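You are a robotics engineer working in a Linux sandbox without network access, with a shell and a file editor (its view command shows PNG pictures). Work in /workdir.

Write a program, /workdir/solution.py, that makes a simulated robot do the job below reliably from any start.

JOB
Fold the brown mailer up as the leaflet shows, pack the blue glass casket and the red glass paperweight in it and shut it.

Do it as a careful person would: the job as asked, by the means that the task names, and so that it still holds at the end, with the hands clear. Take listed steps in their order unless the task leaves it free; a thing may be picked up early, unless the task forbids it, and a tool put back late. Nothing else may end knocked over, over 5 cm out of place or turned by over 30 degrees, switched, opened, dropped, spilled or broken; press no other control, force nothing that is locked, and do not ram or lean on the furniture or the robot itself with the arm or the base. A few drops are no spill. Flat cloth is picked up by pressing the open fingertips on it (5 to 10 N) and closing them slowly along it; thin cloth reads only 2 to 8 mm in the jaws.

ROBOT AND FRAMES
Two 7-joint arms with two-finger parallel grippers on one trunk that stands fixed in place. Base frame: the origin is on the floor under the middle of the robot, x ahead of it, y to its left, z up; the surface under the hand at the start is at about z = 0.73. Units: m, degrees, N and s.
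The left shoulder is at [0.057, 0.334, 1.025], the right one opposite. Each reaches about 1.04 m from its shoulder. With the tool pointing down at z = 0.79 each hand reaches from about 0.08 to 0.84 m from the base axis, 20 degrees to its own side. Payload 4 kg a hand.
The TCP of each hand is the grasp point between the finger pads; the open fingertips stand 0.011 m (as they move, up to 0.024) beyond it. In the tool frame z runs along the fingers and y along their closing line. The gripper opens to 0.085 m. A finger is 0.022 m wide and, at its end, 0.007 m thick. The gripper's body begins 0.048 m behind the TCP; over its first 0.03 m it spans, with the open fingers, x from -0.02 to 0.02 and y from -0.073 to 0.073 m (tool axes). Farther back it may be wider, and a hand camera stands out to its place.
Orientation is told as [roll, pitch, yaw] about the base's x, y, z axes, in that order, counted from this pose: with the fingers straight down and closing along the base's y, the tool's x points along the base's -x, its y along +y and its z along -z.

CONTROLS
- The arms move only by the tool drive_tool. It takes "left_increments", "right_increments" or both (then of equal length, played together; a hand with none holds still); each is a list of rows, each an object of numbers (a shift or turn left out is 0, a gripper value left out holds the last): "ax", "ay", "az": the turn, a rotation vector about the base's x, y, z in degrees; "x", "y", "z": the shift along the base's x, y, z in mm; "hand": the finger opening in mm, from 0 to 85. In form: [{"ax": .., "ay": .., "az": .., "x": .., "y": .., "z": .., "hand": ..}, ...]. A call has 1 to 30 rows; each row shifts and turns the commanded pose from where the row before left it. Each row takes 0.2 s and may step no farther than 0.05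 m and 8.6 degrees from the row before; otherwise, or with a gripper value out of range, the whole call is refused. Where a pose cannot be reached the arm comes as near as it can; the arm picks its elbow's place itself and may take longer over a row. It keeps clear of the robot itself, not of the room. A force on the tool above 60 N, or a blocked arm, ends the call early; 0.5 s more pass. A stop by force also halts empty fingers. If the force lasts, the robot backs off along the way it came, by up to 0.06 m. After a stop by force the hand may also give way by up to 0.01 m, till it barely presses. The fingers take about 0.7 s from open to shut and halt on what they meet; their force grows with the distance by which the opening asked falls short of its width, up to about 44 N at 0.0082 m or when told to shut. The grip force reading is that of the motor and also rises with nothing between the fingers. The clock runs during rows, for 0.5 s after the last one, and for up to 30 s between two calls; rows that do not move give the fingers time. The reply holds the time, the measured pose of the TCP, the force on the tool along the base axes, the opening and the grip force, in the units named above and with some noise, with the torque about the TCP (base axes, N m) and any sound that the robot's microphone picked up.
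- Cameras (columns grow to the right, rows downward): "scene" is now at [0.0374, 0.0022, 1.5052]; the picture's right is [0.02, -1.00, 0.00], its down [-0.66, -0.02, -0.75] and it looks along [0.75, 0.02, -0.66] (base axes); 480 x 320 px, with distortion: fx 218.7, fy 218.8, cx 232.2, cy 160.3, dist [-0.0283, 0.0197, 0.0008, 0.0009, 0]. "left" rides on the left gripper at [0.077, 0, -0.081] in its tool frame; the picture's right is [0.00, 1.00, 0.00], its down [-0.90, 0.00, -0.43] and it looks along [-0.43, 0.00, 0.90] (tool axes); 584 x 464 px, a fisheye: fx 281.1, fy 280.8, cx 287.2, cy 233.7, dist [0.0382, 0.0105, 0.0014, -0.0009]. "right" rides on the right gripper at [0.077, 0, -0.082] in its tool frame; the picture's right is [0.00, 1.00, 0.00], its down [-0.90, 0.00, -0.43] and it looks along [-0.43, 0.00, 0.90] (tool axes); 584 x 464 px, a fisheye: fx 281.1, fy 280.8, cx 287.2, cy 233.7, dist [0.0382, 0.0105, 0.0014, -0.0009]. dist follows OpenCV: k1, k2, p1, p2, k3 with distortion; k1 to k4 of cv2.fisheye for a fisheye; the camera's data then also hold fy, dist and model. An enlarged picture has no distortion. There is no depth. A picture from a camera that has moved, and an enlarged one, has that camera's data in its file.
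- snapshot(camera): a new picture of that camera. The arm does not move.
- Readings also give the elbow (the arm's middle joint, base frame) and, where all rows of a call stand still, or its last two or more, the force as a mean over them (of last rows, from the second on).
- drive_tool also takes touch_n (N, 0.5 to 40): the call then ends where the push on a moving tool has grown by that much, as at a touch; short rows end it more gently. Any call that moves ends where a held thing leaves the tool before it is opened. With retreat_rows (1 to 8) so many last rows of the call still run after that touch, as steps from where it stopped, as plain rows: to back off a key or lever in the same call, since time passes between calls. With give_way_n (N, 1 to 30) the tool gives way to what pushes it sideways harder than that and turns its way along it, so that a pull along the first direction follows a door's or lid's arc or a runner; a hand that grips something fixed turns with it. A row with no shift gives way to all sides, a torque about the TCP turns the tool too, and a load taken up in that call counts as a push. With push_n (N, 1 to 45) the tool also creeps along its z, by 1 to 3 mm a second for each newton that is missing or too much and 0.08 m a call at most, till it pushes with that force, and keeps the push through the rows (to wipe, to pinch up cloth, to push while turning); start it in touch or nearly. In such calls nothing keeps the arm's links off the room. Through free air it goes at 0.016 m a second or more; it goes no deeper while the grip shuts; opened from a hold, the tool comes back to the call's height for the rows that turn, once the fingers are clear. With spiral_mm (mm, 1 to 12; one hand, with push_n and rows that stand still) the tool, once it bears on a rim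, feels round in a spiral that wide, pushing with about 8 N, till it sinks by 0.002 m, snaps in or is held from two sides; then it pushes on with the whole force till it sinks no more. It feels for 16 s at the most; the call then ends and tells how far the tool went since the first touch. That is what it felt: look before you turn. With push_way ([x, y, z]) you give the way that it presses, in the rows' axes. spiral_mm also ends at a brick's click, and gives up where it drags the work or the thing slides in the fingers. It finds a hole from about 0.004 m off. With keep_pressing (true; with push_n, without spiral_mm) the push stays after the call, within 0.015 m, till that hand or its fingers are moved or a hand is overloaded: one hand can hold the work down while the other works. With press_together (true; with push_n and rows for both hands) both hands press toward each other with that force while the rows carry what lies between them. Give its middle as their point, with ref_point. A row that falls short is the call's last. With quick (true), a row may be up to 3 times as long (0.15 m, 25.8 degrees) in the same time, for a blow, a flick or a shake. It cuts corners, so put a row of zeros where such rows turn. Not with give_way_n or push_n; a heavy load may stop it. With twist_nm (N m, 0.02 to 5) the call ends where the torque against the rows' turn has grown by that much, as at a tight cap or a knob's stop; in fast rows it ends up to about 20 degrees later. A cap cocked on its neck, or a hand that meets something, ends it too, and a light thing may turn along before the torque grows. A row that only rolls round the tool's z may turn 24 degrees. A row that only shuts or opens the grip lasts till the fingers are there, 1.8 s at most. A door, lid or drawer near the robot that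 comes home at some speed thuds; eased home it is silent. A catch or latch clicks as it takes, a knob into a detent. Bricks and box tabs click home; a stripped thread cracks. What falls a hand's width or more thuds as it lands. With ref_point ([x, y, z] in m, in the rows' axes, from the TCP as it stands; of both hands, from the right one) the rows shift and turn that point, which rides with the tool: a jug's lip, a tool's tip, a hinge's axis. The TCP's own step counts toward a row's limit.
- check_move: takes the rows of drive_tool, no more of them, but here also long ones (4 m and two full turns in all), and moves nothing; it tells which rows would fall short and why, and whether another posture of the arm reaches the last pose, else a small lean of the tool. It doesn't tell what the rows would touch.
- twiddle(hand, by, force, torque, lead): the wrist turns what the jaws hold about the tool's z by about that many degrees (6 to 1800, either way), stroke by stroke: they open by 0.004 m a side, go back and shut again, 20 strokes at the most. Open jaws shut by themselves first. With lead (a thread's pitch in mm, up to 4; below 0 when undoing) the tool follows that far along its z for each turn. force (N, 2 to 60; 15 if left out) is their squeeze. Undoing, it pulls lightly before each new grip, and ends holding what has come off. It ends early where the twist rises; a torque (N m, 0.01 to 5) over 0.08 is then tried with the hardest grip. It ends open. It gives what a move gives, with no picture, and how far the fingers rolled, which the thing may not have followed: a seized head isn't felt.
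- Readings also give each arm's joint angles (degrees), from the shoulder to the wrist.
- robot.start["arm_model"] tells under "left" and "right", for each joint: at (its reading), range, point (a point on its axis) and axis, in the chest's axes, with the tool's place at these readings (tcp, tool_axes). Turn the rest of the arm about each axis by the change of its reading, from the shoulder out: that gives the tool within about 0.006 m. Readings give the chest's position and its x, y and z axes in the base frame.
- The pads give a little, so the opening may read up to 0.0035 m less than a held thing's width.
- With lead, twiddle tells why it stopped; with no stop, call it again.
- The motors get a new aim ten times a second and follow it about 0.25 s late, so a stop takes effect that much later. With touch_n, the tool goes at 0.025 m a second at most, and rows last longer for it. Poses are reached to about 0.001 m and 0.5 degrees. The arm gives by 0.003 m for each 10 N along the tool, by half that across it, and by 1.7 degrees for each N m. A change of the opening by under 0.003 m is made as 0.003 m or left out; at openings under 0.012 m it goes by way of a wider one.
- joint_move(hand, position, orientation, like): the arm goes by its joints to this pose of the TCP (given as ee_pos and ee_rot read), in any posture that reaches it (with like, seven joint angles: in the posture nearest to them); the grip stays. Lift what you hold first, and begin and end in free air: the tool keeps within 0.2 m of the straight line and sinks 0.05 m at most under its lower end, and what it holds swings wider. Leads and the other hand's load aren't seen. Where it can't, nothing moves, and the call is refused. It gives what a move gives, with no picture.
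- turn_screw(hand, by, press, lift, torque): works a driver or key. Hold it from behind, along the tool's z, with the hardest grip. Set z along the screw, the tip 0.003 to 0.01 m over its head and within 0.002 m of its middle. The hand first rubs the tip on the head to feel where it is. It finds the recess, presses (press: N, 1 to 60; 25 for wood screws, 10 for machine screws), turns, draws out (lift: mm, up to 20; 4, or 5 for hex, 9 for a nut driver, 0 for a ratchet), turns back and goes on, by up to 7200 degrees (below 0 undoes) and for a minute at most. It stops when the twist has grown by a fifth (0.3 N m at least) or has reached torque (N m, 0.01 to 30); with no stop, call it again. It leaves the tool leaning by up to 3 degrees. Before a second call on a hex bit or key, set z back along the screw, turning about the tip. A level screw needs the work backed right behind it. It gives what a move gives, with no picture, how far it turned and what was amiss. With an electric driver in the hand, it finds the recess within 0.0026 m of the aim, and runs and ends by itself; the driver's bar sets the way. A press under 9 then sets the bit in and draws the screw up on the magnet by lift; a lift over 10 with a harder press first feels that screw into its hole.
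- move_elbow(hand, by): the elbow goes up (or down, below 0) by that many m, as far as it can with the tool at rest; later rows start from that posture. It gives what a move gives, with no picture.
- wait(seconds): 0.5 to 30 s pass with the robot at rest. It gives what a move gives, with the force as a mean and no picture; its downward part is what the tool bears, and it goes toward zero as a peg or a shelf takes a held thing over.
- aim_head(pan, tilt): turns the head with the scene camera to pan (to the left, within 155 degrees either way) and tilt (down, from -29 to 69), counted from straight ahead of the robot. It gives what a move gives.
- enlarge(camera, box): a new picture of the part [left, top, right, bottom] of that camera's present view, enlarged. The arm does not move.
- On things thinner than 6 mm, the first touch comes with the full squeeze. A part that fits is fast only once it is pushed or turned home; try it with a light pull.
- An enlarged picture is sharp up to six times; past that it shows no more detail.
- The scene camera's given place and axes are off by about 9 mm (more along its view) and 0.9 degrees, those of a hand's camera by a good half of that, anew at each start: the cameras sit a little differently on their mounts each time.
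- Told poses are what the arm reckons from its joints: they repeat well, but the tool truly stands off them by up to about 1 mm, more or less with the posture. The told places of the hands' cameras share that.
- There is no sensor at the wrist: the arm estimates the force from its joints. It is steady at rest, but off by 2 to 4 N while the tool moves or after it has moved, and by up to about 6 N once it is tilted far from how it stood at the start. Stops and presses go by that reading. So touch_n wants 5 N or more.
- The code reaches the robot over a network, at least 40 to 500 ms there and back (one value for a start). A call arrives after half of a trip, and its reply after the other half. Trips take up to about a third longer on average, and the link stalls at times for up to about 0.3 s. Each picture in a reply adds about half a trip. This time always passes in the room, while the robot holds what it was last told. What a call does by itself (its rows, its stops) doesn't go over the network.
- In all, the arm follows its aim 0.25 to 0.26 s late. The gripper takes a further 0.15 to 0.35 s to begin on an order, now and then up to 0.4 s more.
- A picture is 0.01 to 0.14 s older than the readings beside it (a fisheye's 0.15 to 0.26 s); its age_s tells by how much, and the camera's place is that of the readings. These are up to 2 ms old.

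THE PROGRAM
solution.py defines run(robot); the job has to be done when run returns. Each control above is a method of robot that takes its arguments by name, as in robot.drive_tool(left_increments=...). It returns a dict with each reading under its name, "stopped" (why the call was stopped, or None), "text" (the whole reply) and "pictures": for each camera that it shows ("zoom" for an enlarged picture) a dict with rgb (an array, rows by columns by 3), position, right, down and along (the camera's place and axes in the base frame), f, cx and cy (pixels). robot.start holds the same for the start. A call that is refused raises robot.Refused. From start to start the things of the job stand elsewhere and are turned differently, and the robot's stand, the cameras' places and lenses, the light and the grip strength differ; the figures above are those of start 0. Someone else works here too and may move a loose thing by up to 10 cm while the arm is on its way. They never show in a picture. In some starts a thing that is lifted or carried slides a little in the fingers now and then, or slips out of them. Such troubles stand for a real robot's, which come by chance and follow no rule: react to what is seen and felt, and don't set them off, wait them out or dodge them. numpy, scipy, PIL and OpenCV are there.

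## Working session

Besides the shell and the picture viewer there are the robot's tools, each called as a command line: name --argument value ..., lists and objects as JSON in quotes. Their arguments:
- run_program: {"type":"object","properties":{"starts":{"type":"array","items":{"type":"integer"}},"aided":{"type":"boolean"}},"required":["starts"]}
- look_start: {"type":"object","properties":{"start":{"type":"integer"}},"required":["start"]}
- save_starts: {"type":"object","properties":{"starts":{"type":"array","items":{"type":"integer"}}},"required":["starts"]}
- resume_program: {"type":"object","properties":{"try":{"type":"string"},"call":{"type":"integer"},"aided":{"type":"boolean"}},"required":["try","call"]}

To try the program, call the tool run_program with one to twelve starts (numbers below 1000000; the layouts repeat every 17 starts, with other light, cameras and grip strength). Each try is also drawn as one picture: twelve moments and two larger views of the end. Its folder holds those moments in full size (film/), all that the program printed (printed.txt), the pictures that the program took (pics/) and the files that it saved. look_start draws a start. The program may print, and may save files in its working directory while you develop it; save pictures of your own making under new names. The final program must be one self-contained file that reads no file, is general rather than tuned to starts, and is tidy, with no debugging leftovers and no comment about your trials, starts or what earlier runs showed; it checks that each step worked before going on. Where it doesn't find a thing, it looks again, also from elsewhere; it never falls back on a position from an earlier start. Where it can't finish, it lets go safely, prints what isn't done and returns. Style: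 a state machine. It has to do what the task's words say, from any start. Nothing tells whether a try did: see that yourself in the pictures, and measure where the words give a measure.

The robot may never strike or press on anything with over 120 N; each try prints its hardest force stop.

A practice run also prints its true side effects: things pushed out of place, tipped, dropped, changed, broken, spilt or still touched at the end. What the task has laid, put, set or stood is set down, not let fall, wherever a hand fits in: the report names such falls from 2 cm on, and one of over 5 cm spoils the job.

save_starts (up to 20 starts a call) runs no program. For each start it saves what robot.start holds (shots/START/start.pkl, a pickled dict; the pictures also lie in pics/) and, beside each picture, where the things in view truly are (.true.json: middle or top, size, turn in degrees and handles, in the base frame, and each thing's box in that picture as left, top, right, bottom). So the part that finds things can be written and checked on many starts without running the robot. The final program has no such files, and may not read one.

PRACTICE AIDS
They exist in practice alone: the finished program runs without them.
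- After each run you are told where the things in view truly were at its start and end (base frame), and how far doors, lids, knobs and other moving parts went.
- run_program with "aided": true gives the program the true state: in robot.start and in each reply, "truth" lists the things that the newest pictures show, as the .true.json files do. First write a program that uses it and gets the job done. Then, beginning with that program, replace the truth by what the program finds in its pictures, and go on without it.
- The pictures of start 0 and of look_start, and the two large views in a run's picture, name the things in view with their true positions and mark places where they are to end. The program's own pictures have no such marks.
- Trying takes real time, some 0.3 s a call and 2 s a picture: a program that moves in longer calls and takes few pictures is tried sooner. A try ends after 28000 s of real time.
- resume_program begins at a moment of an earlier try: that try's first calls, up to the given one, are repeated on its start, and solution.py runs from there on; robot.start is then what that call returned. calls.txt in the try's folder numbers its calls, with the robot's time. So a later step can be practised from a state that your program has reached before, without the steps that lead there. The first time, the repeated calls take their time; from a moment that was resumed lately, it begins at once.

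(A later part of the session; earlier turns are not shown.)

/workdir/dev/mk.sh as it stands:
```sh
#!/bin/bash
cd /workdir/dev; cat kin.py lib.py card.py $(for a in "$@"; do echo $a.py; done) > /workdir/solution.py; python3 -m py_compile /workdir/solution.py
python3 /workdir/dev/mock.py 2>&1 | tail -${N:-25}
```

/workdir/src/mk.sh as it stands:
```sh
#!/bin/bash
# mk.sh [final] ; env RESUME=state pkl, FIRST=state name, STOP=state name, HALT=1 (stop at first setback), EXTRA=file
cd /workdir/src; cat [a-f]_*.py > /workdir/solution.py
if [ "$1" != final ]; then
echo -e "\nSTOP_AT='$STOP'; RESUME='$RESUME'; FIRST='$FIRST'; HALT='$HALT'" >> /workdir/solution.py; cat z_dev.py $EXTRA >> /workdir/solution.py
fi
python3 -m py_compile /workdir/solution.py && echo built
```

```bash
cd /workdir; cat src/c_rig.py; cat src/z_dev.py
```

```text
# ---------------------------------------------------------------- arms and hands

SHOULDER = {LEFT: np.array([57, 334, 1025.0]), RIGHT: np.array([57, -334, 1025.0])}
HOME = {LEFT: (400, 540, 1000), RIGHT: (380, -400, 1000)}
HOME_JOINTS = {LEFT: [-30, 20, 0, 90, 0, 70, 0], RIGHT: [10, 20, 0, 90, 0, 70, 0]}
TOOL_AT_REST = np.diag([-1.0, 1, -1])
TIP_TO_WRIST, WRIST_REACH = 333, 690


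def tip_length(opening):
    """How far the fingertips stand beyond the TCP; they swing on links as the gripper closes."""
    return 11 + np.sqrt(57.1 ** 2 - (opening / 2 - 5.5) ** 2) - np.sqrt(57.1 ** 2 - 37 ** 2)


def tool_axes(fingers, camera):
    """Tool axes with the fingers pointing one way and the camera's side facing as near as may be another."""
    z = unit(fingers)
    x = unit(np.asarray(camera) - z * (z @ camera))
    return np.c_[x, np.cross(z, x), z]


def leaning(azimuth, lean, camera):
    """Tool axes of a hand that points down with its wrist leaning toward an azimuth."""
    return tool_axes(about_z(azimuth) @ about_v(lean) @ DOWN, camera)


def mirrored(side, axes):
    """The right hand's axes as they are, or mirrored for the left hand."""
    return np.diag([side, 1, 1]) @ axes @ np.diag([1, side, 1])


def corner_drop(axes):
    """How far the lowest corner of the closed fingertips lies below their middle."""
    return 11 * abs(axes[2, 0]) + 7 * abs(axes[2, 1])


def reaching(side, point, beyond=TIP_TO_WRIST, least=0):
    """The most upright direction of the fingers from which the arm reaches a point in the base frame."""
    inward = unit((SHOULDER[side] - point) * [1, 1, 0])
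    for lean in range(least, 60, 2):
        c, s = cos_sin(lean)
        fingers = DOWN * c - inward * s
        if np.linalg.norm(point - fingers * beyond - SHOULDER[side]) < WRIST_REACH:
            break
    return fingers


class Pose(namedtuple("Pose", "tip axes opening", defaults=[0])):
    """The point between the fingertips, the tool's axes and the opening, in the mailer's frame."""

    def moved(self, *shift):
        return self._replace(tip=np.add(self.tip, shift))

    def backed(self, distance):
        return self._replace(tip=self.tip - self.axes[:, 2] * distance)

    def opened(self, opening):
        return self._replace(opening=opening)


class Arm:
    """Kinematics of one arm in the base frame."""

    def __init__(self, start, side):
        model, chest = start["arm_model"][HAND[side]], np.array(start["chest axes"])
        self.at, self.limits = np.array(model["at"]), np.array(model["range"]).T + [[2], [-2]]
        self.points = (model["point"] @ chest + start["chest position"]) * 1000
        self.pivots = unit(model["axis"] @ chest)
        self.tcp = (model["tcp"] @ chest + start["chest position"]) * 1000
        self.axes = Rotation.from_matrix((model["tool_axes"] @ chest).T).as_matrix()

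    def forward(self, joints):
        turn, shift, points, pivots = np.eye(3), np.zeros(3), [], []
        for point, pivot, angle in zip(self.points, self.pivots, joints - self.at):
            points.append(turn @ point + shift)
            pivots.append(turn @ pivot)
            step = turned(pivot * angle)
            turn, shift = turn @ step, shift + turn @ (point - step @ point)
        return turn @ self.tcp + shift, turn @ self.axes, np.array(points), np.array(pivots)

    def solve(self, joints, tcp, axes):
        """Joint angles for a pose, found from the given ones; the last joint may wind without end."""
        joints, (low, high) = np.array(joints, float), self.limits.copy()
        low[6], high[6] = -720, 720
        for _ in range(60):
            now, now_axes, points, pivots = self.forward(joints)
            error = np.r_[(tcp - now) / 300, Rotation.from_matrix(axes @ now_axes.T).as_rotvec()]
            if np.linalg.norm(error) < 2e-3:
                break
            jacobian = np.r_[np.cross(pivots, now - points).T / 300, pivots.T]
            inverse = jacobian.T @ np.linalg.inv(jacobian @ jacobian.T + 1e-3 * np.eye(6))
            ease = -np.sign(joints) * np.maximum(0, abs(joints) - high + 12) * [0, .5, 0, 0, .5, .5, 0]
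            ease[2] = -.02 * joints[2]
            step = np.degrees(inverse @ error) + (np.eye(7) - inverse @ jacobian) @ ease
            joints = np.clip(joints + step * min(1, 15 / (abs(step).max() + 1e-9)), low, high)
        return joints


class Rig:
    """Both hands, moved through poses that are given in the mailer's frame."""

    def __init__(self, robot):
        self.robot, self.reading = robot, robot.start
        self.arms = {side: Arm(robot.start, side) for side in HAND}
        self.frame = Frame(0, 0, 0)
        self.aim = {side: self.tcp(side) for side in HAND}
        self.asked = {side: self.width(side) for side in HAND}
        self.braced = {}
        self.clicks = 0

    def call(self, control, **arguments):
        try:
            reply = getattr(self.robot, control)(**arguments)
        except self.robot.Refused as refusal:
            raise Setback(str(refusal)) from refusal
        if "left_ee_pos" in reply:
            self.reading = reply
        self.clicks += sum(line.count("click") for line in reply["text"].splitlines() if "heard" in line)
        return reply

    def read(self, side, name):
        return np.array(self.reading[f"{HAND[side]}_{name}"])

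    def width(self, side):
        return float(self.read(side, "gripper_width")) * 1000

    def force(self, side):
        return self.read(side, "ft_force") @ self.frame.axes

    def tcp(self, side):
        turn = Rotation.from_euler("xyz", self.read(side, "ee_rot"), degrees=True)
        return self.read(side, "ee_pos") * 1000, turn.as_matrix() @ TOOL_AT_REST

    def pose_of(self, tcp, axes, opening):
        return Pose(self.frame.from_world(tcp + axes[:, 2] * tip_length(opening)), self.frame.axes.T @ axes, opening)

    def tcp_of(self, pose):
        axes = self.frame.axes @ pose.axes
        return self.frame.to_world(pose.tip) - axes[:, 2] * tip_length(pose.opening), axes

    def pose(self, side):
        return self.pose_of(*self.tcp(side), max(self.asked[side], 0))

    def sync(self, *sides):
        """Count further moves from where the hands really are."""
        self.aim.update({side: self.tcp(side) for side in sides})

    def wait(self, seconds):
        self.call("wait", seconds=seconds)

    def rows(self, paths, step, turn):
        """Rows for drive_tool along the paths, and for each row the index of the pose that it heads for."""
        rows, heading = {side: [] for side in paths}, []
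        for i, poses in enumerate(zip(*paths.values())):
            legs = {}
            for side, pose in zip(paths, poses):
                (tcp, axes), (new_tcp, new_axes) = self.aim[side], self.tcp_of(pose)
                legs[side] = np.r_[new_tcp - tcp, Rotation.from_matrix(new_axes @ axes.T).as_rotvec(degrees=True)]
                self.aim[side] = new_tcp, new_axes
            count = max(int(max(np.linalg.norm(leg[:3]) / step, np.linalg.norm(leg[3:]) / turn)) + 1
                        for leg in legs.values())
            heading += [i] * count
            for side, pose in zip(paths, poses):
                row = dict(zip(("x", "y", "z", "ax", "ay", "az"), (legs[side] / count).tolist()))
                if abs(pose.opening - self.asked[side]) > .5:
                    row["hand"] = self.asked[side] = float(np.clip(pose.opening, 0, 85))
                rows[side] += [row] * count
        return rows, heading

    def play(self, rows, slack, options):
        """Send rows, going on past those that fall short by slack in all. Gives why and in which row it ended."""
        done = missed = 0
        while done < len(next(iter(rows.values()))):
            batch = {f"{HAND[side]}_increments": rows[side][done:done + 30] for side in rows}
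            reply = self.call("drive_tool", **batch, **options)
            if reply["stopped"]:
                row = re.search(r"row (\d+)", reply["stopped"])
                return reply["stopped"], done + (int(row[1]) - 1 if row else 0)
            short = re.search(r"row (\d+):[^;]*; short by ([\d.]+) m and ([\d.]+) degrees", reply["text"])
            missed += max(float(short[2]) * 1000, float(short[3])) if short else 0
            if missed > slack or "out of reach" in reply["text"] and not short:
                return "a pose is out of reach", done
            done += int(short[1]) if short else 30
        return None, done

    def move_both(self, paths, step=20, turn=7, slack=10, carrying=False, **options):
        """Drive hands along paths of equal length. Tells whether a touch that was asked for ended the move."""
        for _ in range(8):
            rows, heading = self.rows(paths, step, turn)
            reason, row = self.play(rows, slack, options)
            if reason is None:
                return False
            self.sync(*paths)
            self.asked.update(dict.fromkeys(paths, -1))
            if "changed by" in reason and "touch_n" in options:
                return True
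            if carrying or "left the tool" not in reason:
                break
            paths = {side: path[heading[row]:] for side, path in paths.items()}
        raise Setback(reason)

    def move(self, side, path, step=20, **options):
        return self.move_both({side: list(path)}, step, **options)

    def route(self, side, goal):
        """The straight way to a pose.

        The hand rolls on the half that is farther from the mailer, the way round that keeps its last joint in range.
        """
        (tcp, axes), (new_tcp, new_axes) = self.aim[side], self.tcp_of(goal)
        swing = unit(np.cross(axes[:, 2], new_axes[:, 2])) * np.degrees(
            np.arccos(np.clip(axes[:, 2] @ new_axes[:, 2], -1, 1)))
        rest = (turned(swing) @ axes).T @ new_axes
        roll = np.degrees(np.arctan2(rest[1, 0], rest[0, 0]))

        steps = np.arange(1, 9) / 8
        nearing = np.linalg.norm(new_tcp - self.frame.origin) < np.linalg.norm(tcp - self.frame.origin)
        rolled = np.clip(2 * steps - (not nearing), 0, 1)

        def way(roll):
            return [(tcp + (new_tcp - tcp) * t, turned(swing * t) @ axes @ about_z(roll * share))
                    for t, share in zip(steps, rolled)]

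        def winding(roll):
            joints = self.read(side, "joint angles")
            for target in way(roll):
                joints = self.arms[side].solve(joints, *target)
            return abs(joints[6])

        if winding(roll) > 150:
            roll = min(roll, roll - 360 * np.sign(roll), key=winding)
        return [self.pose_of(*target, goal.opening) for target in way(roll)]

    def fly_both(self, goals, **options):
        """Go through free air, and end with the elbows up, where they are clear of each other and the room."""
        for _ in range(2):
            self.sync(*goals)
            self.move_both({side: self.route(side, goal) for side, goal in goals.items()}, 45, 8.4, 80, **options)
            for side in goals:
                if abs(self.read(side, "joint angles")[2]) > 25:
                    self.call("move_elbow", hand=HAND[side], by=.4)
            off = max(max(np.linalg.norm(self.tcp(side)[0] - self.aim[side][0]),
                          abs(self.tcp(side)[1] - self.aim[side][1]).max() * 100) for side in goals)
            if off < 8:
                return
        require(off < 40, "a pose is out of reach")

    def fly(self, side, goal, **options):
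        self.fly_both({side: goal}, **options)

    def home(self, side):
        """Go by the joints to a place beside the work, in a posture that leaves the view free."""
        if np.linalg.norm(self.tcp(side)[0] - HOME[side]) > 10:
            reply = self.call("joint_move", hand=HAND[side], position=[x / 1000 for x in HOME[side]],
                              orientation=[0, 0, 180], like=HOME_JOINTS[side])
            require(not reply["stopped"], reply["stopped"])
        self.sync(side)

    def rise(self, side, height=260):
        """Go straight up, clear of the mailer."""
        self.sync(side)
        pose = self.pose(side)
        if pose.tip[2] < height - 20:
            self.move(side, [pose.moved(0, 0, height - pose.tip[2])], 45)

    def press(self, side, force, rows, shift=(0, 0)):
        """Push down with a force and keep pushing, shifting sideways in the first three rows."""
        self.braced[side] = self.braced.get(side, 0) + np.r_[shift, 0]
        x, y, _ = (self.frame.axes @ np.r_[shift, 0] / 3).tolist()
        increments = {f"{HAND[side]}_increments": [{"x": x, "y": y}] * 3 + [{"x": 0}] * (rows - 3)}
        self.call("drive_tool", **increments, push_n=force, push_way=[0, 0, -1], keep_pressing=True)
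        self.sync(side)

    def stop_pressing(self, side):
        """Lift a pressing hand, taking back its sideways shift as the push fades so that it drags nothing."""
        self.sync(side)
        eased = self.pose(side).moved(*(UP * 18 - self.braced.pop(side)))
        self.move(side, [eased, eased.moved(0, 0, 16)], 11)
        self.sync(side)


# ================= development hooks
import pickle, sys, os
np.set_printoptions(precision=1, suppress=True, linewidth=200)
LOG = open('log.txt', 'w')
def say(*a): print(*a, file=LOG, flush=True)
TRUTH, FRESH, NPIC = {}, {}, [0]
_N = {'front wall': 'front', 'back wall': 'back', 'lid': 'lid', 'tuck flap': 'tuck'}
for _s, _x in (('left', 'L'), ('right', 'R')):
    for _a, _b in (('back ear', 'back ear'), ('front ear', 'front ear'), ('lid wing', 'wing'), ('outer wall', 'outer'), ('wall top', 'top'), ('inner wall', 'inner')): _N[_s + ' ' + _a] = _b + _x
def _short(n): return ''.join(w[0] for w in n[:-1].split()) + n[-1] if n[-1] in 'LR' else n[:2]
def _tang(T): return {_N[n]: t['now'] for n, t in T.items() if n in _N and 'now' in t}
def _fmt(a): return ' '.join('%s=%.0f' % (_short(n), v) for n, v in sorted(a.items()) if abs(v) > .5)
def _tplace():
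    m = TRUTH.get('brown mailer'); return None if m is None else np.r_[np.array(m['centre'][:2]) * 1000, m['yaw']]
def _caller():
    f = sys._getframe(2); out = []
    while f:
        if isinstance(f.f_locals.get('self'), Job) and f.f_code.co_name not in ('approach', '<listcomp>', 'inspect', 'view_from_left_hand', 'step_aside', 'side_bends'): out.append('%s:%d' % (f.f_code.co_name, f.f_lineno))
        f = f.f_back
    return out[0] if out else ''
_call = Rig.call; _last = [{}]
def call(self, control, **a):
    r = _call(self, control, **a); FRESH.clear()
    for t in r.get('truth') or []: n = t['name'].replace('brown mailer ', ''); TRUTH[n] = FRESH[n] = t
    if control in ('drive_tool', 'joint_move', 'move_elbow') or control == 'wait' and a['seconds'] > .6:
        o = '  %-18s %4.0f' % (_caller(), r['time_s']) + {'move_elbow': ' ELBOW', 'joint_move': ' JM'}.get(control, '')
        for s in HAND:
            if HAND[s] + '_increments' in a or a.get('hand') == HAND[s]:
                o += ' %s%s F%s w%.0f e%.0f q%d/%d/%d/%d' % (HAND[s][0], self.pose_of(*self.tcp(s), self.width(s)).tip.round().astype(int), self.force(s).round().astype(int), self.width(s), np.linalg.norm(self.tcp(s)[0] - self.aim[s][0]), *self.read(s, 'joint angles')[[2, 4, 5, 6]])
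        A = _tang(FRESH); ch = {n: v for n, v in A.items() if abs(v - _last[0].get(n, 0)) > 1.5}; _last[0].update(ch)
        o += ' ' + ' '.join('%s=%.0f' % (_short(n), v) for n, v in sorted(ch.items()))
        if r['stopped']: o += ' STOP ' + str(r['stopped'])[:90]
        o += ''.join(' ' + l.replace('hand out of reach, approached as far as the arm can', 'SHORT')[:150] for l in r['text'].split('\n') if 'heard' in l or 'out of reach' in l and control != 'move_elbow' or 'stops so far' in l)
        say(re.sub(r'(?<=\S) +', ' ', o).replace('[ ', '['))
    return r
Rig.call = call
_vinit = View.__init__
def vinit(self, camera, picture, mounts): _vinit(self, camera, picture, mounts); self.raw = picture; self.truth = dict(FRESH)
View.__init__ = vinit
def _dump(eyes, views, tag, **k):
    NPIC[0] += 1
    pickle.dump(dict(views=[(v.camera, {**v.raw, 'rgb': cv2.imencode('.png', v.raw['rgb'])[1]}) for v in views], mounts=eyes.mounts, place=eyes.rig.frame.place, angles=dict(eyes.angles), tang=_tang(TRUTH), tplace=_tplace(), truth=dict(TRUTH), tag=tag, wide={k: v for k, v in eyes.wide.raw.items() if k != 'rgb'}, **k), open('v%03d.pkl' % NPIC[0], 'wb'))
_settle = Eyes.settle; _fit = fit_mailer; _q = [0]
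def fit_mailer(*a, **k): r = _fit(*a, **k); _q[0] = r[2:]; return r
def settle(self, views, free=()):
    _dump(self, views, _caller(), free=free); before = self.rig.frame.place
    try: _settle(self, views, free)
    finally:
        tp = _tplace(); A = _tang(TRUTH)
        say('SEE %d %s at %s moved %s err %s n=%d q=%.2f' % (NPIC[0], _caller(), self.rig.frame.place, self.rig.frame.place - before, None if tp is None else self.rig.frame.place - tp, *_q[0]), ' '.join('%s=%.0f/%.0f' % (_short(n), v, A.get(n, -99)) for n, v in sorted(self.angles.items()) if n in free or n in A and abs(v - A[n]) > 6))
Eyes.settle = settle
_cal = Eyes.calibrate
def calibrate(self):
    _cal(self); tp = _tplace(); say('CAL', self.rig.frame.place, None if tp is None else self.rig.frame.place - tp, _q[0], *self.mounts.values())
Eyes.calibrate = calibrate
_ft = fit_thing; _seen = []
def fit_thing(view, thing, near):
    r = _ft(view, thing, near); t = TRUTH.get(thing.name)
    if not any(view is v for v in _seen): _seen[:] = _seen[-2:] + [view]; _dump(JOB[0].eyes, [view], 'thing', thing=tuple(thing), near=near)
    say('THING', NPIC[0], thing.name[:4], '%.2f' % r[0], r[1], *([] if t is None else ['err', r[1] - np.r_[t['centre'][:2], t.get('foot_top_z', [0, 0])[1]] * 1000, round((r[2] - t['yaw'] - (90 if thing is PAPERWEIGHT else 0) + 90) % 180 - 90), 'tilt', t.get('tilt')])); return r
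JOB, CALLS, MODEL = [], [0], [None]
class _Stop(Exception): pass
_attempt = attempt
def attempt(job, name, action):
    JOB[:] = [job]; r = job.rig
    if action is STATES[name].step:
        L = job.layout
        pickle.dump(dict(state=name, mounts=job.eyes.mounts, angles=job.eyes.angles, place=r.frame.place, asked=r.asked, holder=job.holder, braced=r.braced, clicks=r.clicks, layout=L and dict(edge=L.edge, goal=L.goal, room=L.room.astype(np.float16)), wide=job.eyes.wide and job.eyes.wide.raw, model=MODEL[0], calls=CALLS[0], aim=r.aim), open('state_%03d.pkl' % CALLS[0], 'wb'))
        say('STATE', name, 'call', CALLS[0], 'try', job.repeats + 1, *(['goal', L.goal, 'edge', L.edge] if 'blank' in name else []))
        if name == STOP_AT: raise _Stop
    def logged(job, *a):
        try: action(job, *a)
        except Setback as e:
            say('FAIL', name, action.__name__, repr(e)[:200])
            if HALT: raise _Stop
            raise
    return _attempt(job, name, logged)
_call2 = Rig.call
def call2(self, control, **a):
    CALLS[0] += 1; return _call2(self, control, **a)
Rig.call = call2
_run = run
def run(robot):
    if RESUME:
        S = pickle.load(open(RESUME, 'rb')); CALLS[0] = S['calls']; MODEL[0] = S['model']; robot.start.update({k: v for k, v in S['model'].items() if k not in robot.start})
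        _init = Job.__init__
        def init(self, robot):
            _init(self, robot); self.eyes.mounts.update(S['mounts']); self.eyes.angles = S['angles']; self.rig.frame = Frame(*S['place']); self.rig.asked = S['asked']; self.holder = S['holder']
            self.rig.braced = S.get('braced', {}); self.rig.clicks = S.get('clicks', 0); self.rig.aim = S.get('aim', self.rig.aim)
            if 'left_ee_pos' not in robot.start: self.rig.wait(.5)
            self.eyes.wide = View('scene', S['wide'], self.eyes.mounts)
            L = self.layout = Layout.__new__(Layout); L.edge = S['layout']['edge']; L.room = S['layout']['room'].astype(np.float32); L.plan = TableMap(self.eyes.wide, 5); L.goal = L.best_place()
        Job.__init__ = init
        for n in list(STATES):
            if n == (FIRST or S['state']): break
            del STATES[n]
    else: MODEL[0] = {k: robot.start[k] for k in ('arm_model', 'chest axes', 'chest position')}
    try: _run(robot)
    except _Stop: print('stopped')
    except Exception:
        import traceback; say(traceback.format_exc()); print('crash')
```

```bash
cd /workdir; cat src/d_eyes.py src/e_poses.py
```

```text
# ---------------------------------------------------------------- looking

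# berth: where along the box the thing is to lie; tilt: how far it is tipped as it is set down there
Thing = namedtuple("Thing", "name width length height berth tilt")
CASKET = Thing("blue glass casket", 54, 86, 24, -38, 15)
PAPERWEIGHT = Thing("red glass paperweight", 53, 60, 21, 35, 13)
BOARD_HEIGHT = 10.0


def coloured(view, thing):
    """Where a picture shows the thing's glass."""
    if thing is CASKET:
        return view.lit & (view.blue - view.red > .35) & (view.blue > .05)
    return view.lit & (view.red > .85) & (view.blue > 0)


def work_top(plan):
    """The cells of a map that belong to the green table, with all that lies on it."""
    bare = cv2.morphologyEx((plan.of(plan.view.table) > .5).astype(np.uint8), cv2.MORPH_OPEN, np.ones((5, 5)))
    count, labels, stats, _ = cv2.connectedComponentsWithStats(bare)
    if count < 2:
        return bare > 0
    large = 1 + np.flatnonzero(stats[1:, cv2.CC_STAT_AREA] > .25 * stats[1:, cv2.CC_STAT_AREA].max())
    hull = cv2.convexHull(cv2.findNonZero(np.isin(labels, large).astype(np.uint8)))
    return cv2.fillConvexPoly(np.zeros_like(bare), hull, 1) > 0


def spot_thing(view, thing):
    """Roughly where the thing's colour lies on the green table, or None."""
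    plan = TableMap(view, 4, BOARD_HEIGHT + thing.height)
    mask = ((plan.of(coloured(view, thing)) > .3) & work_top(TableMap(view, 4))).astype(np.uint8)
    count, labels, stats, _ = cv2.connectedComponentsWithStats(cv2.dilate(mask, np.ones((7, 7))))
    if count < 2:
        return None
    cells = (labels == 1 + stats[1:, cv2.CC_STAT_AREA].argmax()) & (mask > 0)
    return np.array([plan.x[cells].mean(), plan.y[cells].mean()]) if cells.sum() > 12 else None


def fit_thing(view, thing, near):
    """Find the thing's white rim and its glass in the level plane through a point, around that point.

    Gives the match's score, the middle of the thing's top and the heading across its width.
    """
    plan, size = TableMap(view, 1, near[2] - TABLE_Z, near[:2] - 120, (241, 241)), 56
    white = plan.of(view.light.min(2))
    glass = cv2.morphologyEx(plan.of(coloured(view, thing)), cv2.MORPH_CLOSE,
                             cv2.getStructuringElement(cv2.MORPH_ELLIPSE, (35, 35)))
    x, y = np.mgrid[-size:size + 1, -size:size + 1]
    results = []
    for yaw in range(0, 180, 2):
        c, s = cos_sin(yaw)
        across, along = abs(x * c + y * s), abs(y * c - x * s)
        depth = np.minimum(thing.width / 2 - across, thing.length / 2 - along)
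        inset = depth if thing is CASKET else np.minimum(depth, thing.width / 2 - across / 2 - along * .866)
        rim, inside, outside, core, ring = (np.float32(band / band.sum()) for band in (
            np.clip(1.9 - abs(depth - 2.6), 0, 1), abs(depth - 7) < 1.5, abs(depth + 1.5) < 1.5,
            inset > 5.5, abs(inset) < 3))
        contrast = cv2.matchTemplate(white, rim - (inside + outside) / 2, cv2.TM_CCORR)
        shape = cv2.matchTemplate(glass, core - ring, cv2.TM_CCORR)
        _, score, _, (column, row) = cv2.minMaxLoc(contrast * np.maximum(shape, 0) ** 2)
        results.append((score, plan.x[row + size, column + size], plan.y[row + size, column + size], yaw))
    score, x, y, yaw = max(results)
    return score, np.array([x, y, near[2]]), yaw


def meeting(eyes, points):
    """Where two sight lines come nearest to each other, and how far apart they pass there."""
    ways = np.subtract(points, eyes)
    lengths = np.linalg.lstsq(np.c_[ways[0], -ways[1]], eyes[1] - eyes[0], rcond=None)[0]
    ends = eyes + ways * lengths[:, None]
    return ends.mean(0), np.linalg.norm(ends[0] - ends[1])


class Eyes:
    """The three cameras, and what they have shown of the mailer's place and folds."""

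    def __init__(self, rig):
        self.rig = rig
        self.mounts = {camera: np.zeros(6) for camera in ("scene", *HAND.values())}
        self.angles = {}
        self.wide = None

    def overview(self):
        self.wide = View("scene", self.rig.call("snapshot", camera="scene")["pictures"]["scene"], self.mounts)
        return self.wide

    def close_up(self, points=None):
        """An enlarged scene picture of some points, or of the mailer."""
        pixels = self.wide.project(rim_at(self.rig.frame, self.angles) if points is None else points)
        rows, columns = self.wide.card.shape
        half = np.array([1.5, 1]) * min(rows / 2 - 1, (np.ptp(pixels, axis=0) / [3, 2]).max() + 14)
        middle = np.clip((pixels.min(0) + pixels.max(0)) / 2, half, [columns, rows] - half)
        reply = self.rig.call("enlarge", camera="scene", box=[int(x) for x in np.r_[middle - half, middle + half]])
        return View("scene", reply["pictures"]["zoom"], self.mounts)

    def hand_view(self, side):
        self.rig.wait(.5)
        return View(HAND[side], self.rig.call("snapshot", camera=HAND[side])["pictures"][HAND[side]], self.mounts)

    def view_from_above(self, side, point, spin=0, distance=250, least=8):
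        """Bring a hand's camera over a point in the base frame, turned by spin from facing away from the robot."""
        fingers = reaching(side, point, distance + TIP_TO_WRIST, least)
        axes = tool_axes(fingers, about_z(spin) @ unit((point - SHOULDER[side]) * [1, 1, 0]))
        tcp = point - fingers * distance - axes[:, 0] * 60
        self.rig.fly(side, self.rig.pose_of(tcp, axes, self.rig.asked[side]))
        return self.hand_view(side)

    def calibrate(self):
        """Find the flat blank and use its outline, seen from several sides, to correct the cameras' mounts."""
        rig, frame, self.angles = self.rig, None, {}
        self.mounts.update({camera: np.zeros(6) for camera in self.mounts})
        for pan, tilt in ((8, 52), (30, 52), (-15, 52), (8, 40)):
            rig.call("aim_head", pan=pan, tilt=tilt)
            frame = find_blank(self.overview())
            if frame is not None:
                break
        require(frame is not None, "the flat mailer is not in view")
        rig.frame, views = frame, []
        for side in HAND:
            for spin, v in ((-75, 20), (75, 100)):
                views.append(self.view_from_above(side, frame.to_world([0, v, 0]), spin, 270))
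            rig.home(side)
        frame = find_blank(views[0]) or frame
        rig.frame = fit_mailer(views + [self.overview()], frame, {}, calibrate=True).frame
        views.append(self.close_up())
        rig.frame = fit_mailer(views, rig.frame, {}, calibrate=True).frame
        for view in views:
            points, _, _, wrong = view.edges(rig.frame, {}, 2)
            require(len(points) > 60 and wrong < .15 * len(points), "the pictures of the mailer do not agree")

    def search(self, views):
        """Find the mailer again by its silhouette when it is no longer where it was."""
        def score(place):
            return sum(view.overlap(Frame(*place), self.angles) for view in views)

        grid = np.mgrid[-120:121:40, -120:121:40, 0:1].reshape(3, -1).T
        place = max(self.rig.frame.place + grid, key=score)
        for step in (24, 12, 6, 3):
            for _ in range(8):
                nearby = [place] + [place + way * [step, step, step / 3] for way in np.r_[np.eye(3), -np.eye(3)]]
                place = max(nearby, key=score)
                if place is nearby[0]:
                    break
        return Frame(*place)

    def settle(self, views, free=()):
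        """Update the mailer's place, and the named folds, from pictures."""
        fit = fit_mailer(views, self.rig.frame, self.angles, free)
        if fit.points < 40 or fit.share < .8:
            views = views + [self.overview()]
            again = fit_mailer(views, self.search(views), self.angles, free)
            fit = max(fit, again, key=lambda fit: fit.share * min(fit.points, 40))
        require(fit.points >= 20 and fit.share > .5, "the mailer is not where it is looked for")
        self.rig.frame, self.angles = fit.frame, fit.angles

    def views(self, *sides):
        return [self.hand_view(side) for side in sides] + [self.close_up()]

    def track(self, *sides):
        self.settle(self.views(*sides))

    def measure(self, views, spans):
        """Find folds anew, each within a span of angles, and give all folds."""
        def best(name, low, high):
            def score(angle):
                overlap = sum(view.overlap(self.rig.frame, {**self.angles, name: angle}) for view in views)
                return overlap - 2 * abs(angle - expected.get(name, 0))

            return max(range(low, high + 1, 4), key=score)

        expected = dict(self.angles)
        for _ in range(3):
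            before = self.rig.frame.place
            for name in list(spans) * min(2, len(spans)):
                self.angles[name] = best(name, *spans[name])
            self.settle(views, tuple(spans))
            if np.linalg.norm(self.rig.frame.place - before) < 10:
                break
        return self.angles

    def find_thing(self, thing):
        """Roughly where the thing's top is, from the head or, failing that, from the right hand."""
        spot = spot_thing(self.overview(), thing)
        if spot is None:
            self.rig.rise(RIGHT)
            self.rig.home(RIGHT)
            spot = spot_thing(self.overview(), thing)
        for point in ((560, -160, TABLE_Z), self.rig.frame.to_world([60, -60, 0]), (680, -300, TABLE_Z)):
            if spot is None:
                spot = spot_thing(self.view_from_above(RIGHT, np.array(point), distance=300), thing)
        require(spot is not None, f"the {thing.name} is not in view")
        return np.r_[spot, TABLE_Z + BOARD_HEIGHT + thing.height]

    def locate_thing(self, thing):
        """The middle of the thing's top and its heading, where the sight lines of two close views meet."""
        top = self.find_thing(thing)
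        self.rig.rise(RIGHT, 150)
        views = []
        for spin in (-25, 25):
            views.append(self.view_from_above(RIGHT, top + about_z(spin) @ [0, spin, 0], spin, 120))
            score, top, _ = fit_thing(views[-1], thing, top)
            require(score > .08, f"the {thing.name} is not where it was seen")
        for _ in range(2):
            fits = [fit_thing(view, thing, top) for view in views]
            top, gap = meeting([view.eye() for view in views], [fit[1] for fit in fits])
        require(gap < 4 and abs(top[2] - TABLE_Z - thing.height - 8) < 16, f"the {thing.name} has moved")
        return top, fits[-1][2]


class Layout:
    """The free part of the table around the flat blank, from the scene camera."""

    def __init__(self, view, frame):
        self.plan = plan = TableMap(view, 5)
        blank = cv2.dilate(np.uint8(plan.of(view.silhouette(frame, {})) > 0), np.ones((5, 5))) > 0
        bare = cv2.morphologyEx(np.uint8(plan.of(view.table) > .5), cv2.MORPH_OPEN, np.ones((5, 5))) > 0
        columns = bare.any(0) & (abs(plan.y[0] - frame.place[1]) < 400)
        self.edge = np.percentile(plan.x[bare.argmax(0)[columns], 0], 35)
        taken = np.uint8(~bare & ~blank & (plan.x > self.edge + 25))
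        taken = cv2.morphologyEx(taken, cv2.MORPH_OPEN, np.ones((7, 7)))
        self.room = cv2.distanceTransform(1 - taken, cv2.DIST_L2, 5) * plan.cell
        self.goal = self.best_place()

    def crowding(self, place, outline, margin):
        """By how much the outline, laid at a place, comes nearer than margin to other things."""
        cells = (Frame(*place).to_world(outline)[:, :2] - self.plan.corner) / self.plan.cell
        rows, columns = np.clip(cells.round().astype(int), 0, np.array(self.room.shape) - 1).T
        return np.maximum(0, margin - self.room[rows, columns]).max()

    def unfitness(self, place):
        """Zero where the blank can be folded: square to the robot, within reach and with room for the hands."""
        x, y, yaw = place
        sides = np.array([(u * side, v, 0) for u in (245, 260) for v in range(-80, 81, 20) for side in HAND])
        return (self.crowding(place, np.r_[RIM, sides], 12) * 3 + 3 * max(0, self.edge + 45 - x)
                + max(0, 460 - x, x - 500) + max(0, 160 - y, y - 220) + 5 * max(0, abs(wrap(yaw + 88)) - 3))

    def best_place(self):
        def cost(place):
            nearby = [place + shift for shift in ((10, 10, 0), (-10, -10, 0), (10, -10, 0), (-10, 10, 0))]
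            return sum(map(self.unfitness, nearby)) + .1 * np.linalg.norm(place[:2] - [480, 200])

        return min(np.mgrid[400:601:10, 150:351:10, -88:-87].reshape(3, -1).T, key=cost)

    def suits(self, place, slack=15):
        return self.unfitness(place) < self.unfitness(self.goal) + slack

    def packing_place(self):
        """A place for the folded box, toward the middle of the robot as far as there is room."""
        place = np.array([max(475, self.edge + 85), 130, -90])
        while self.crowding(place, PANELS["base"].rim, 110) > 0 and place[1] < self.goal[1]:
            place[1] += 10
        return place

    def way(self, start):
        """Places from start to the goal, turning about the blank's middle and swerving round other things."""
        middle, goal = np.array([0, 60, 0]), self.goal
        a, b = (Frame(*place).to_world(middle)[:2] for place in (start, goal))
        turn = wrap(goal[2] - start[2])

        def path(swerve):
            places = []
            for t in np.linspace(0, 1, 21):
                yaw = start[2] + turn * t
                centre = a + (b - a) * t + swerve * min(1, 5 * t, 5 - 5 * t)
                places.append(np.r_[centre - (about_z(yaw) @ middle)[:2], yaw])
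            return places

        def cost(swerve):
            return .1 * np.linalg.norm(swerve) + sum(
                self.crowding(place, RIM[::2], 25) + max(0, self.edge + 110 - Frame(*place).to_world(middle)[0])
                for place in path(swerve))

        return path(min(np.mgrid[-60:61:20, -60:121:20].reshape(2, -1).T, key=cost))


# ---------------------------------------------------------------- hand poses at the mailer

ERECTED = {"front": 89, "back": 89, **{name + x: angle for x in "LR" for name, angle in (
    ("front ear", 90), ("back ear", 90), ("outer", 90), ("top", 92), ("inner", 88))}}


def against(name, point, angles, axes):
    """Closed fingertips against the outer face of a panel, at a point of the flat blank."""
    spot, panel = on_panel(name, [*point, 0], angles)
    tip = spot + axes[:, :2] @ ([10, 5] * np.tanh(-5 * panel[:, 2] @ axes[:, :2]))
    return Pose(np.r_[tip[:2], max(tip[2], corner_drop(axes) + 1)], axes)


class Flap:
    """Poses in which the narrow side of the closed fingers lifts a flap that lies on the table."""

    def __init__(self, hinge, away, length, camera):
        self.hinge, self.away = np.r_[hinge, 0.0], np.r_[away, 0.0]
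        self.length, self.camera = length, camera

    def nose(self, out, height, lean=0):
        """The fingers' leading corner this far out from the hinge and this high, leaning over the flap."""
        c, s = cos_sin(lean)
        return Pose(self.hinge + self.away * (out + 11 * c) + UP * (height + 11 * s),
                    tool_axes(self.away * s + DOWN * c, self.away * self.camera))

    def at(self, angle, bite, lap=0, lean=0):
        """The flap held at an angle; the fingers press in by bite and reach below its edge by lap."""
        c, s = cos_sin(angle)
        if angle <= 90:
            return self.nose(self.length * c + 1.5 * s - bite * c ** .5, self.length * s - .5 - lap, lean)
        return self.nose((self.length - lap) * c + 1.5 * s, (self.length - lap) * s + 1.5 - 1.5 * c, lean)


def corner_cage(place, corner, side, heading):
    """Closed fingertips on the table in a notch between an ear and a side wall of the blank lying at a place."""
    frame = Frame(*place)
    half = (11, 7) if heading % 180 == 0 else (7, 11)
    point = frame.to_world([corner[0] * (139 + half[0]), corner[1] * (60 + half[1]), 0])
    axes = tool_axes(reaching(side, point), about_z(place[2] + heading)[:, 0])
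    return point + UP * (corner_drop(axes) - .3), axes


def wing_pinch(back, wing, out, opening):
    """The left wing between the fingers, whose tips are this far out from its crease."""
    tip, panel = on_panel("wingL", [-77 - out, 188, 1.5], {"back": back, "wingL": wing})
    return Pose(tip, tool_axes(panel[:, 0], panel[:, 1]), opening)


def behind_back_wall(angle):
    def blend(values):
        return np.interp(angle, [45, 70, 95, 120, 150], values)

    axes = leaning(blend([168, 162, 160, 163, 170]), blend([64, 61, 58, 52, 48]), UP)
    return against("back", (-62, blend([122, 118, 114, 112, 110])), {"back": angle}, axes)


def ear(side, end):
    return f"{WALL[end]} ear{SUFFIX[side]}"


def behind_ear(side, end, angle):
    def blend(back, front):
        return np.interp(angle, [0, 45, 90, 150], back if end == BACK else front)

    name = ear(side, end)
    axes = leaning(blend([160, 172, 188, 198], [186, 182, 178, 174]), blend([57, 57, 60, 62], [57] * 4), [0, 1, 0])
    point = side * (85 + blend([36, 36, 36, 38], [38, 36, 33, 36])), end * 83
    return against(name, point, {WALL[end]: 86, name: angle}, mirrored(-side, axes))


def behind_wall(end, angle):
    """The right hand behind the front wall, or behind the root of the wing that the back wall carries."""
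    if end == BACK:
        return against("wingR", (97, 160), {"back": angle}, mirrored(LEFT, leaning(165, 55, [0, 1, 0])))
    return against("front", (68, -98.5), {"front": angle}, mirrored(LEFT, leaning(190, 57, [0, 1, 0])))


def side_folds(side, outer, top, inner):
    return {"outer" + SUFFIX[side]: outer, "top" + SUFFIX[side]: top, "inner" + SUFFIX[side]: inner}


def under_side(side, outer, bend, lap, lean):
    """The fingers lifting a side flap by its edge; bend is shared by the two creases of the wall's top."""
    name, angles = "inner" + SUFFIX[side], side_folds(side, outer, bend / 2, bend / 2)
    axes = mirrored(side, about_u(8 * outer / 90) @ leaning(0, lean, [1, 0, 0]))
    if outer + bend + lean > 95:
        return against(name, (side * (229 - lap), 0), angles, axes)
    return Pose(on_panel(name, [side * 229, 0, 0], angles)[0] + axes[:, 2] * lap + axes[:, 0] * 9, axes)


def on_ridge(side, outer, top, lean, depth):
    """The fingertips on the crease between a side wall's top and its inner wall."""
    axes = mirrored(side, about_u(8) @ leaning(0, lean, [1, 0, 0]))
    ridge, _ = on_panel("inner" + SUFFIX[side], [side * 163, 0, 0], side_folds(side, outer, top, 27))
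    return Pose(ridge + axes[:, 2] * depth + axes[:, 0] * 2, axes)


def astride_side(side, outer, top, inner, out, lean, opening=None):
    """One finger on the inner wall, this far from its crease; the other on the outer wall unless opened wider."""
    spot, _ = on_panel("inner" + SUFFIX[side], [side * (163 + out), 0, 0], side_folds(side, outer, top, inner))
    axes = about_v(side * lean) @ about_u(22) @ tool_axes(DOWN, [0, 1, 0])
    across = axes[:, 1] * np.sign(axes[0, 1]) * side
    if opening is None:
        opening = (89.8 - side * spot[0]) / abs(across[0])
    return Pose(spot + across * opening / 2 + [0, 2, 4], axes, opening)


def wall_pinch(side, opening):
    return Pose(np.array([side * 85.0, -24, 48]), about_u(20) @ tool_axes(DOWN, [0, -1, 0]), opening)


def tuck_pinch(angle, opening):
    """The tuck's right corner between the fingers."""
    tip, panel = on_panel("tuck", [42, 262.4, 1.5], {**ERECTED, "tuck": angle})
    c, s = cos_sin(55)
    return Pose(tip, tool_axes(panel @ [-s, -c, 0], panel @ [c, -s, 0]), opening)


def behind_wing(side, angle):
    name = "wing" + SUFFIX[side]
    axes = mirrored(-side, leaning(np.interp(angle, [0, 45, 90, 150], [160, 172, 188, 200]), 72, [0, 1, 0]))
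    return against(name, (side * 117, 176.6), {**ERECTED, name: angle}, axes)


def astride_lid(lid, tuck, out, lean=0, opening=None):
    """One finger on the tuck, this far from its crease; the other on the lid unless opened wider."""
    angles = {**ERECTED, "lid": lid + 1, "tuck": tuck}
    spot, _ = on_panel("tuck", [0, 234.4 + out, 0], angles)
    across = np.r_[0, cos_sin(lean)]
    if opening is None:
        point, panel = on_panel("lid", [0, 180, 0], angles)
        opening = (point - spot) @ panel[:, 2] / (across @ panel[:, 2])
    return Pose(spot + across * opening / 2, about_u(lean) @ tool_axes(DOWN, [-1, 0, 0]), opening)


def on_lid(lid, lean=0, opening=76):
    """One finger on the lid, the other clear in front of the box."""
    spot, _ = on_panel("lid", [0, 189.4, 0], {**ERECTED, "lid": lid + 1})
    return Pose(spot - np.r_[0, cos_sin(lean)] * opening / 2, about_u(lean) @ tool_axes(DOWN, [-1, 0, 0]), opening)
```

```bash
cd /workdir; HALT=1 src/mk.sh; cat tmp/sv.py | head -40
```

```text
built
# show views: run n [n...]  -> tmp/m.png with model overlay
import pickle,sys,glob
for f in('a_base','b_view','c_rig','d_eyes'): exec(open('/workdir/src/%s.py'%f).read())
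np.set_printoptions(precision=1,suppress=True,linewidth=200)
def load(run,n):
    d=glob.glob('/workdir/runs/%s*'%run)[0]; S=pickle.load(open('%s/v%03d.pkl'%(d,n),'rb'))
    S['V']=[]
    for c,p in S['views']:
        p={**p,'rgb':cv2.imdecode(p['rgb'],1)}; v=View(c,p,S['mounts']); v.raw=p; S['V'].append(v)
    return S
def draw(v,frame=None,angles=None,W=584,H=464):
    im=np.ascontiguousarray(v.raw['rgb'][...,::-1])
    if frame is not None:
        for p in v.project(rim_at(frame,angles)): 
            if 0<=p[0]<im.shape[1] and 0<=p[1]<im.shape[0]: im[int(p[1]+.5)%im.shape[0],int(p[0]+.5)%im.shape[1]]=(255,255,0)
    k=min(W/im.shape[1],H/im.shape[0]); im=cv2.resize(im,None,fx=k,fy=k,interpolation=cv2.INTER_AREA if k<1 else cv2.INTER_LINEAR); o=np.zeros((H,W,3),np.uint8); o[:im.shape[0],:im.shape[1]]=im[:H,:W]; return o
def sheet(ims,cols=3):
    cols=min(cols,len(ims)); ims=ims+[ims[0]*0]*(-len(ims)%cols); cv2.imwrite('/workdir/tmp/m.png',np.vstack([np.hstack(ims[i:i+cols]) for i in range(0,len(ims),cols)]))
if __name__=='__main__':
    ims=[]
    for a in sys.argv[2:]:
        n,_,k=a.rstrip('o').partition('.'); S=load(sys.argv[1],int(n))
        for v in (S['V'] if not k else [S['V'][int(k)]]): ims.append(draw(v,Frame(*S['place']) if a.endswith('o') else None,S['angles']))
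    sheet(ims,2 if len(ims)==4 else 3)
```

run_program --starts '[5]' --aided true

```text
start 5: the program ran to its end; ended at 726 s after 347 calls; force stops 0; side effects: none; picture: runs/049_start5/film.png
truly, at the start (base frame, m): brown mailer middle [0.465, 0.213, 0.731], turned -93.0 degrees; blue glass casket middle [0.581, -0.246, 0.752], turned -134.0 degrees; brown mailer inside top [0.469, 0.213, 0.733], turned -93.0 degrees; red glass paperweight middle [0.513, -0.166, 0.75], turned 124.0 degrees; brown mailer left back ear middle [0.561, 0.318, 0.731], turned to 0.0 degrees (shut 90.0, open 0.0); brown mailer left wall top middle [0.475, 0.373, 0.731], turned to 0.0 degrees (shut 90.0, open 0.0); brown mailer left lid wing middle [0.65, 0.304, 0.731], turned to 0.0 degrees (shut 90.0, open 0.0); brown mailer left inner wall middle [0.477, 0.409, 0.731], turned to 0.0 degrees (shut 90.0, open 0.0); brown mailer left outer wall middle [0.473, 0.335, 0.731], turned to -0.0 degrees (shut 90.0, open 0.0); brown mailer back wall middle [0.556, 0.208, 0.731], turned to -0.0 degrees (shut 90.0, open 0.0); brown mailer lid middle [0.645, 0.202, 0.731], turned to -0.0 degrees (shut 90.0, open 0.0); brown mailer left front ear middle [0.383, 0.328, 0.731], turned to -0.0 degrees (shut 90.0, open 0.0); brown mailer tuck flap middle [0.729, 0.197, 0.731], turned to -0.0 degrees (shut 90.0, open 0.0); brown mailer right inner wall middle [0.454, 0.017, 0.731], turned to 0.0 degrees (shut 90.0, open 0.0); order board middle [0.552, -0.212, 0.735], turned -140.0 degrees; brown mailer front wall middle [0.375, 0.218, 0.731], turned to 0.0 degrees (shut 90.0, open 0.0)
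truly, at the end (base frame, m): brown mailer middle [0.469, 0.217, 0.731], turned -94.0 degrees; blue glass casket middle [0.581, -0.246, 0.752], turned -134.0 degrees; brown mailer inside top [0.473, 0.216, 0.733], turned -94.0 degrees; red glass paperweight middle [0.513, -0.166, 0.75], turned 124.0 degrees; brown mailer left inner wall middle [0.484, 0.413, 0.732], turned to -0.1 degrees (shut 90.0, open 0.0); brown mailer left lid wing middle [0.542, 0.313, 0.854], turned to 1.6 degrees (shut 90.0, open 0.0); brown mailer left wall top middle [0.481, 0.376, 0.732], turned to -0.0 degrees (shut 90.0, open 0.0); brown mailer left front ear middle [0.441, 0.306, 0.766], turned to 84.2 degrees (shut 90.0, open 0.0); brown mailer left outer wall middle [0.478, 0.339, 0.732], turned to 0.0 degrees (shut 90.0, open 0.0); brown mailer left back ear middle [0.51, 0.301, 0.766], turned to 83.6 degrees (shut 90.0, open 0.0); brown mailer tuck flap middle [0.541, 0.211, 0.939], turned to 0.1 degrees (shut 90.0, open 0.0); brown mailer lid middle [0.535, 0.211, 0.854], turned to 1.1 degrees (shut 90.0, open 0.0); blue glass wheel middle [0.501, -0.616, 0.748], turned 90.0 degrees; brown mailer front wall middle [0.409, 0.221, 0.765], turned to 84.7 degrees (shut 90.0, open 0.0); order board middle [0.552, -0.212, 0.735], turned -140.0 degrees; brown mailer back wall middle [0.528, 0.212, 0.766], turned to 84.6 degrees (shut 90.0, open 0.0)
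truly, parts that move: brown mailer left back ear turns from 90 (shut) to 0 (open) degrees: 0 at the start, -31.2 to 145.4 on the way, 83.6 at the end; brown mailer left wall top turns from 90 (shut) to 0 (open) degrees: 0 at the start, -0.1 to 0 on the way, -0 at the end; brown mailer left lid wing turns from 90 (shut) to 0 (open) degrees: 0 at the start, -9.6 to 63.4 on the way, 1.6 at the end; brown mailer left inner wall turns from 90 (shut) to 0 (open) degrees: 0 at the start, -0.1 to 0 on the way, -0.1 at the end; brown mailer left outer wall turns from 90 (shut) to 0 (open) degrees: -0 at the start, -0 to 0.3 on the way, 0 at the end; brown mailer back wall turns from 90 (shut) to 0 (open) degrees: -0 at the start, -0 to 149.3 on the way, 84.6 at the end; brown mailer lid turns from 90 (shut) to 0 (open) degrees: -0 at the start, -0.9 to 3.6 on the way, 1.1 at the end; brown mailer left front ear turns from 90 (shut) to 0 (open) degrees: -0 at the start, -38.7 to 147.2 on the way, 84.2 at the end
stopped
```

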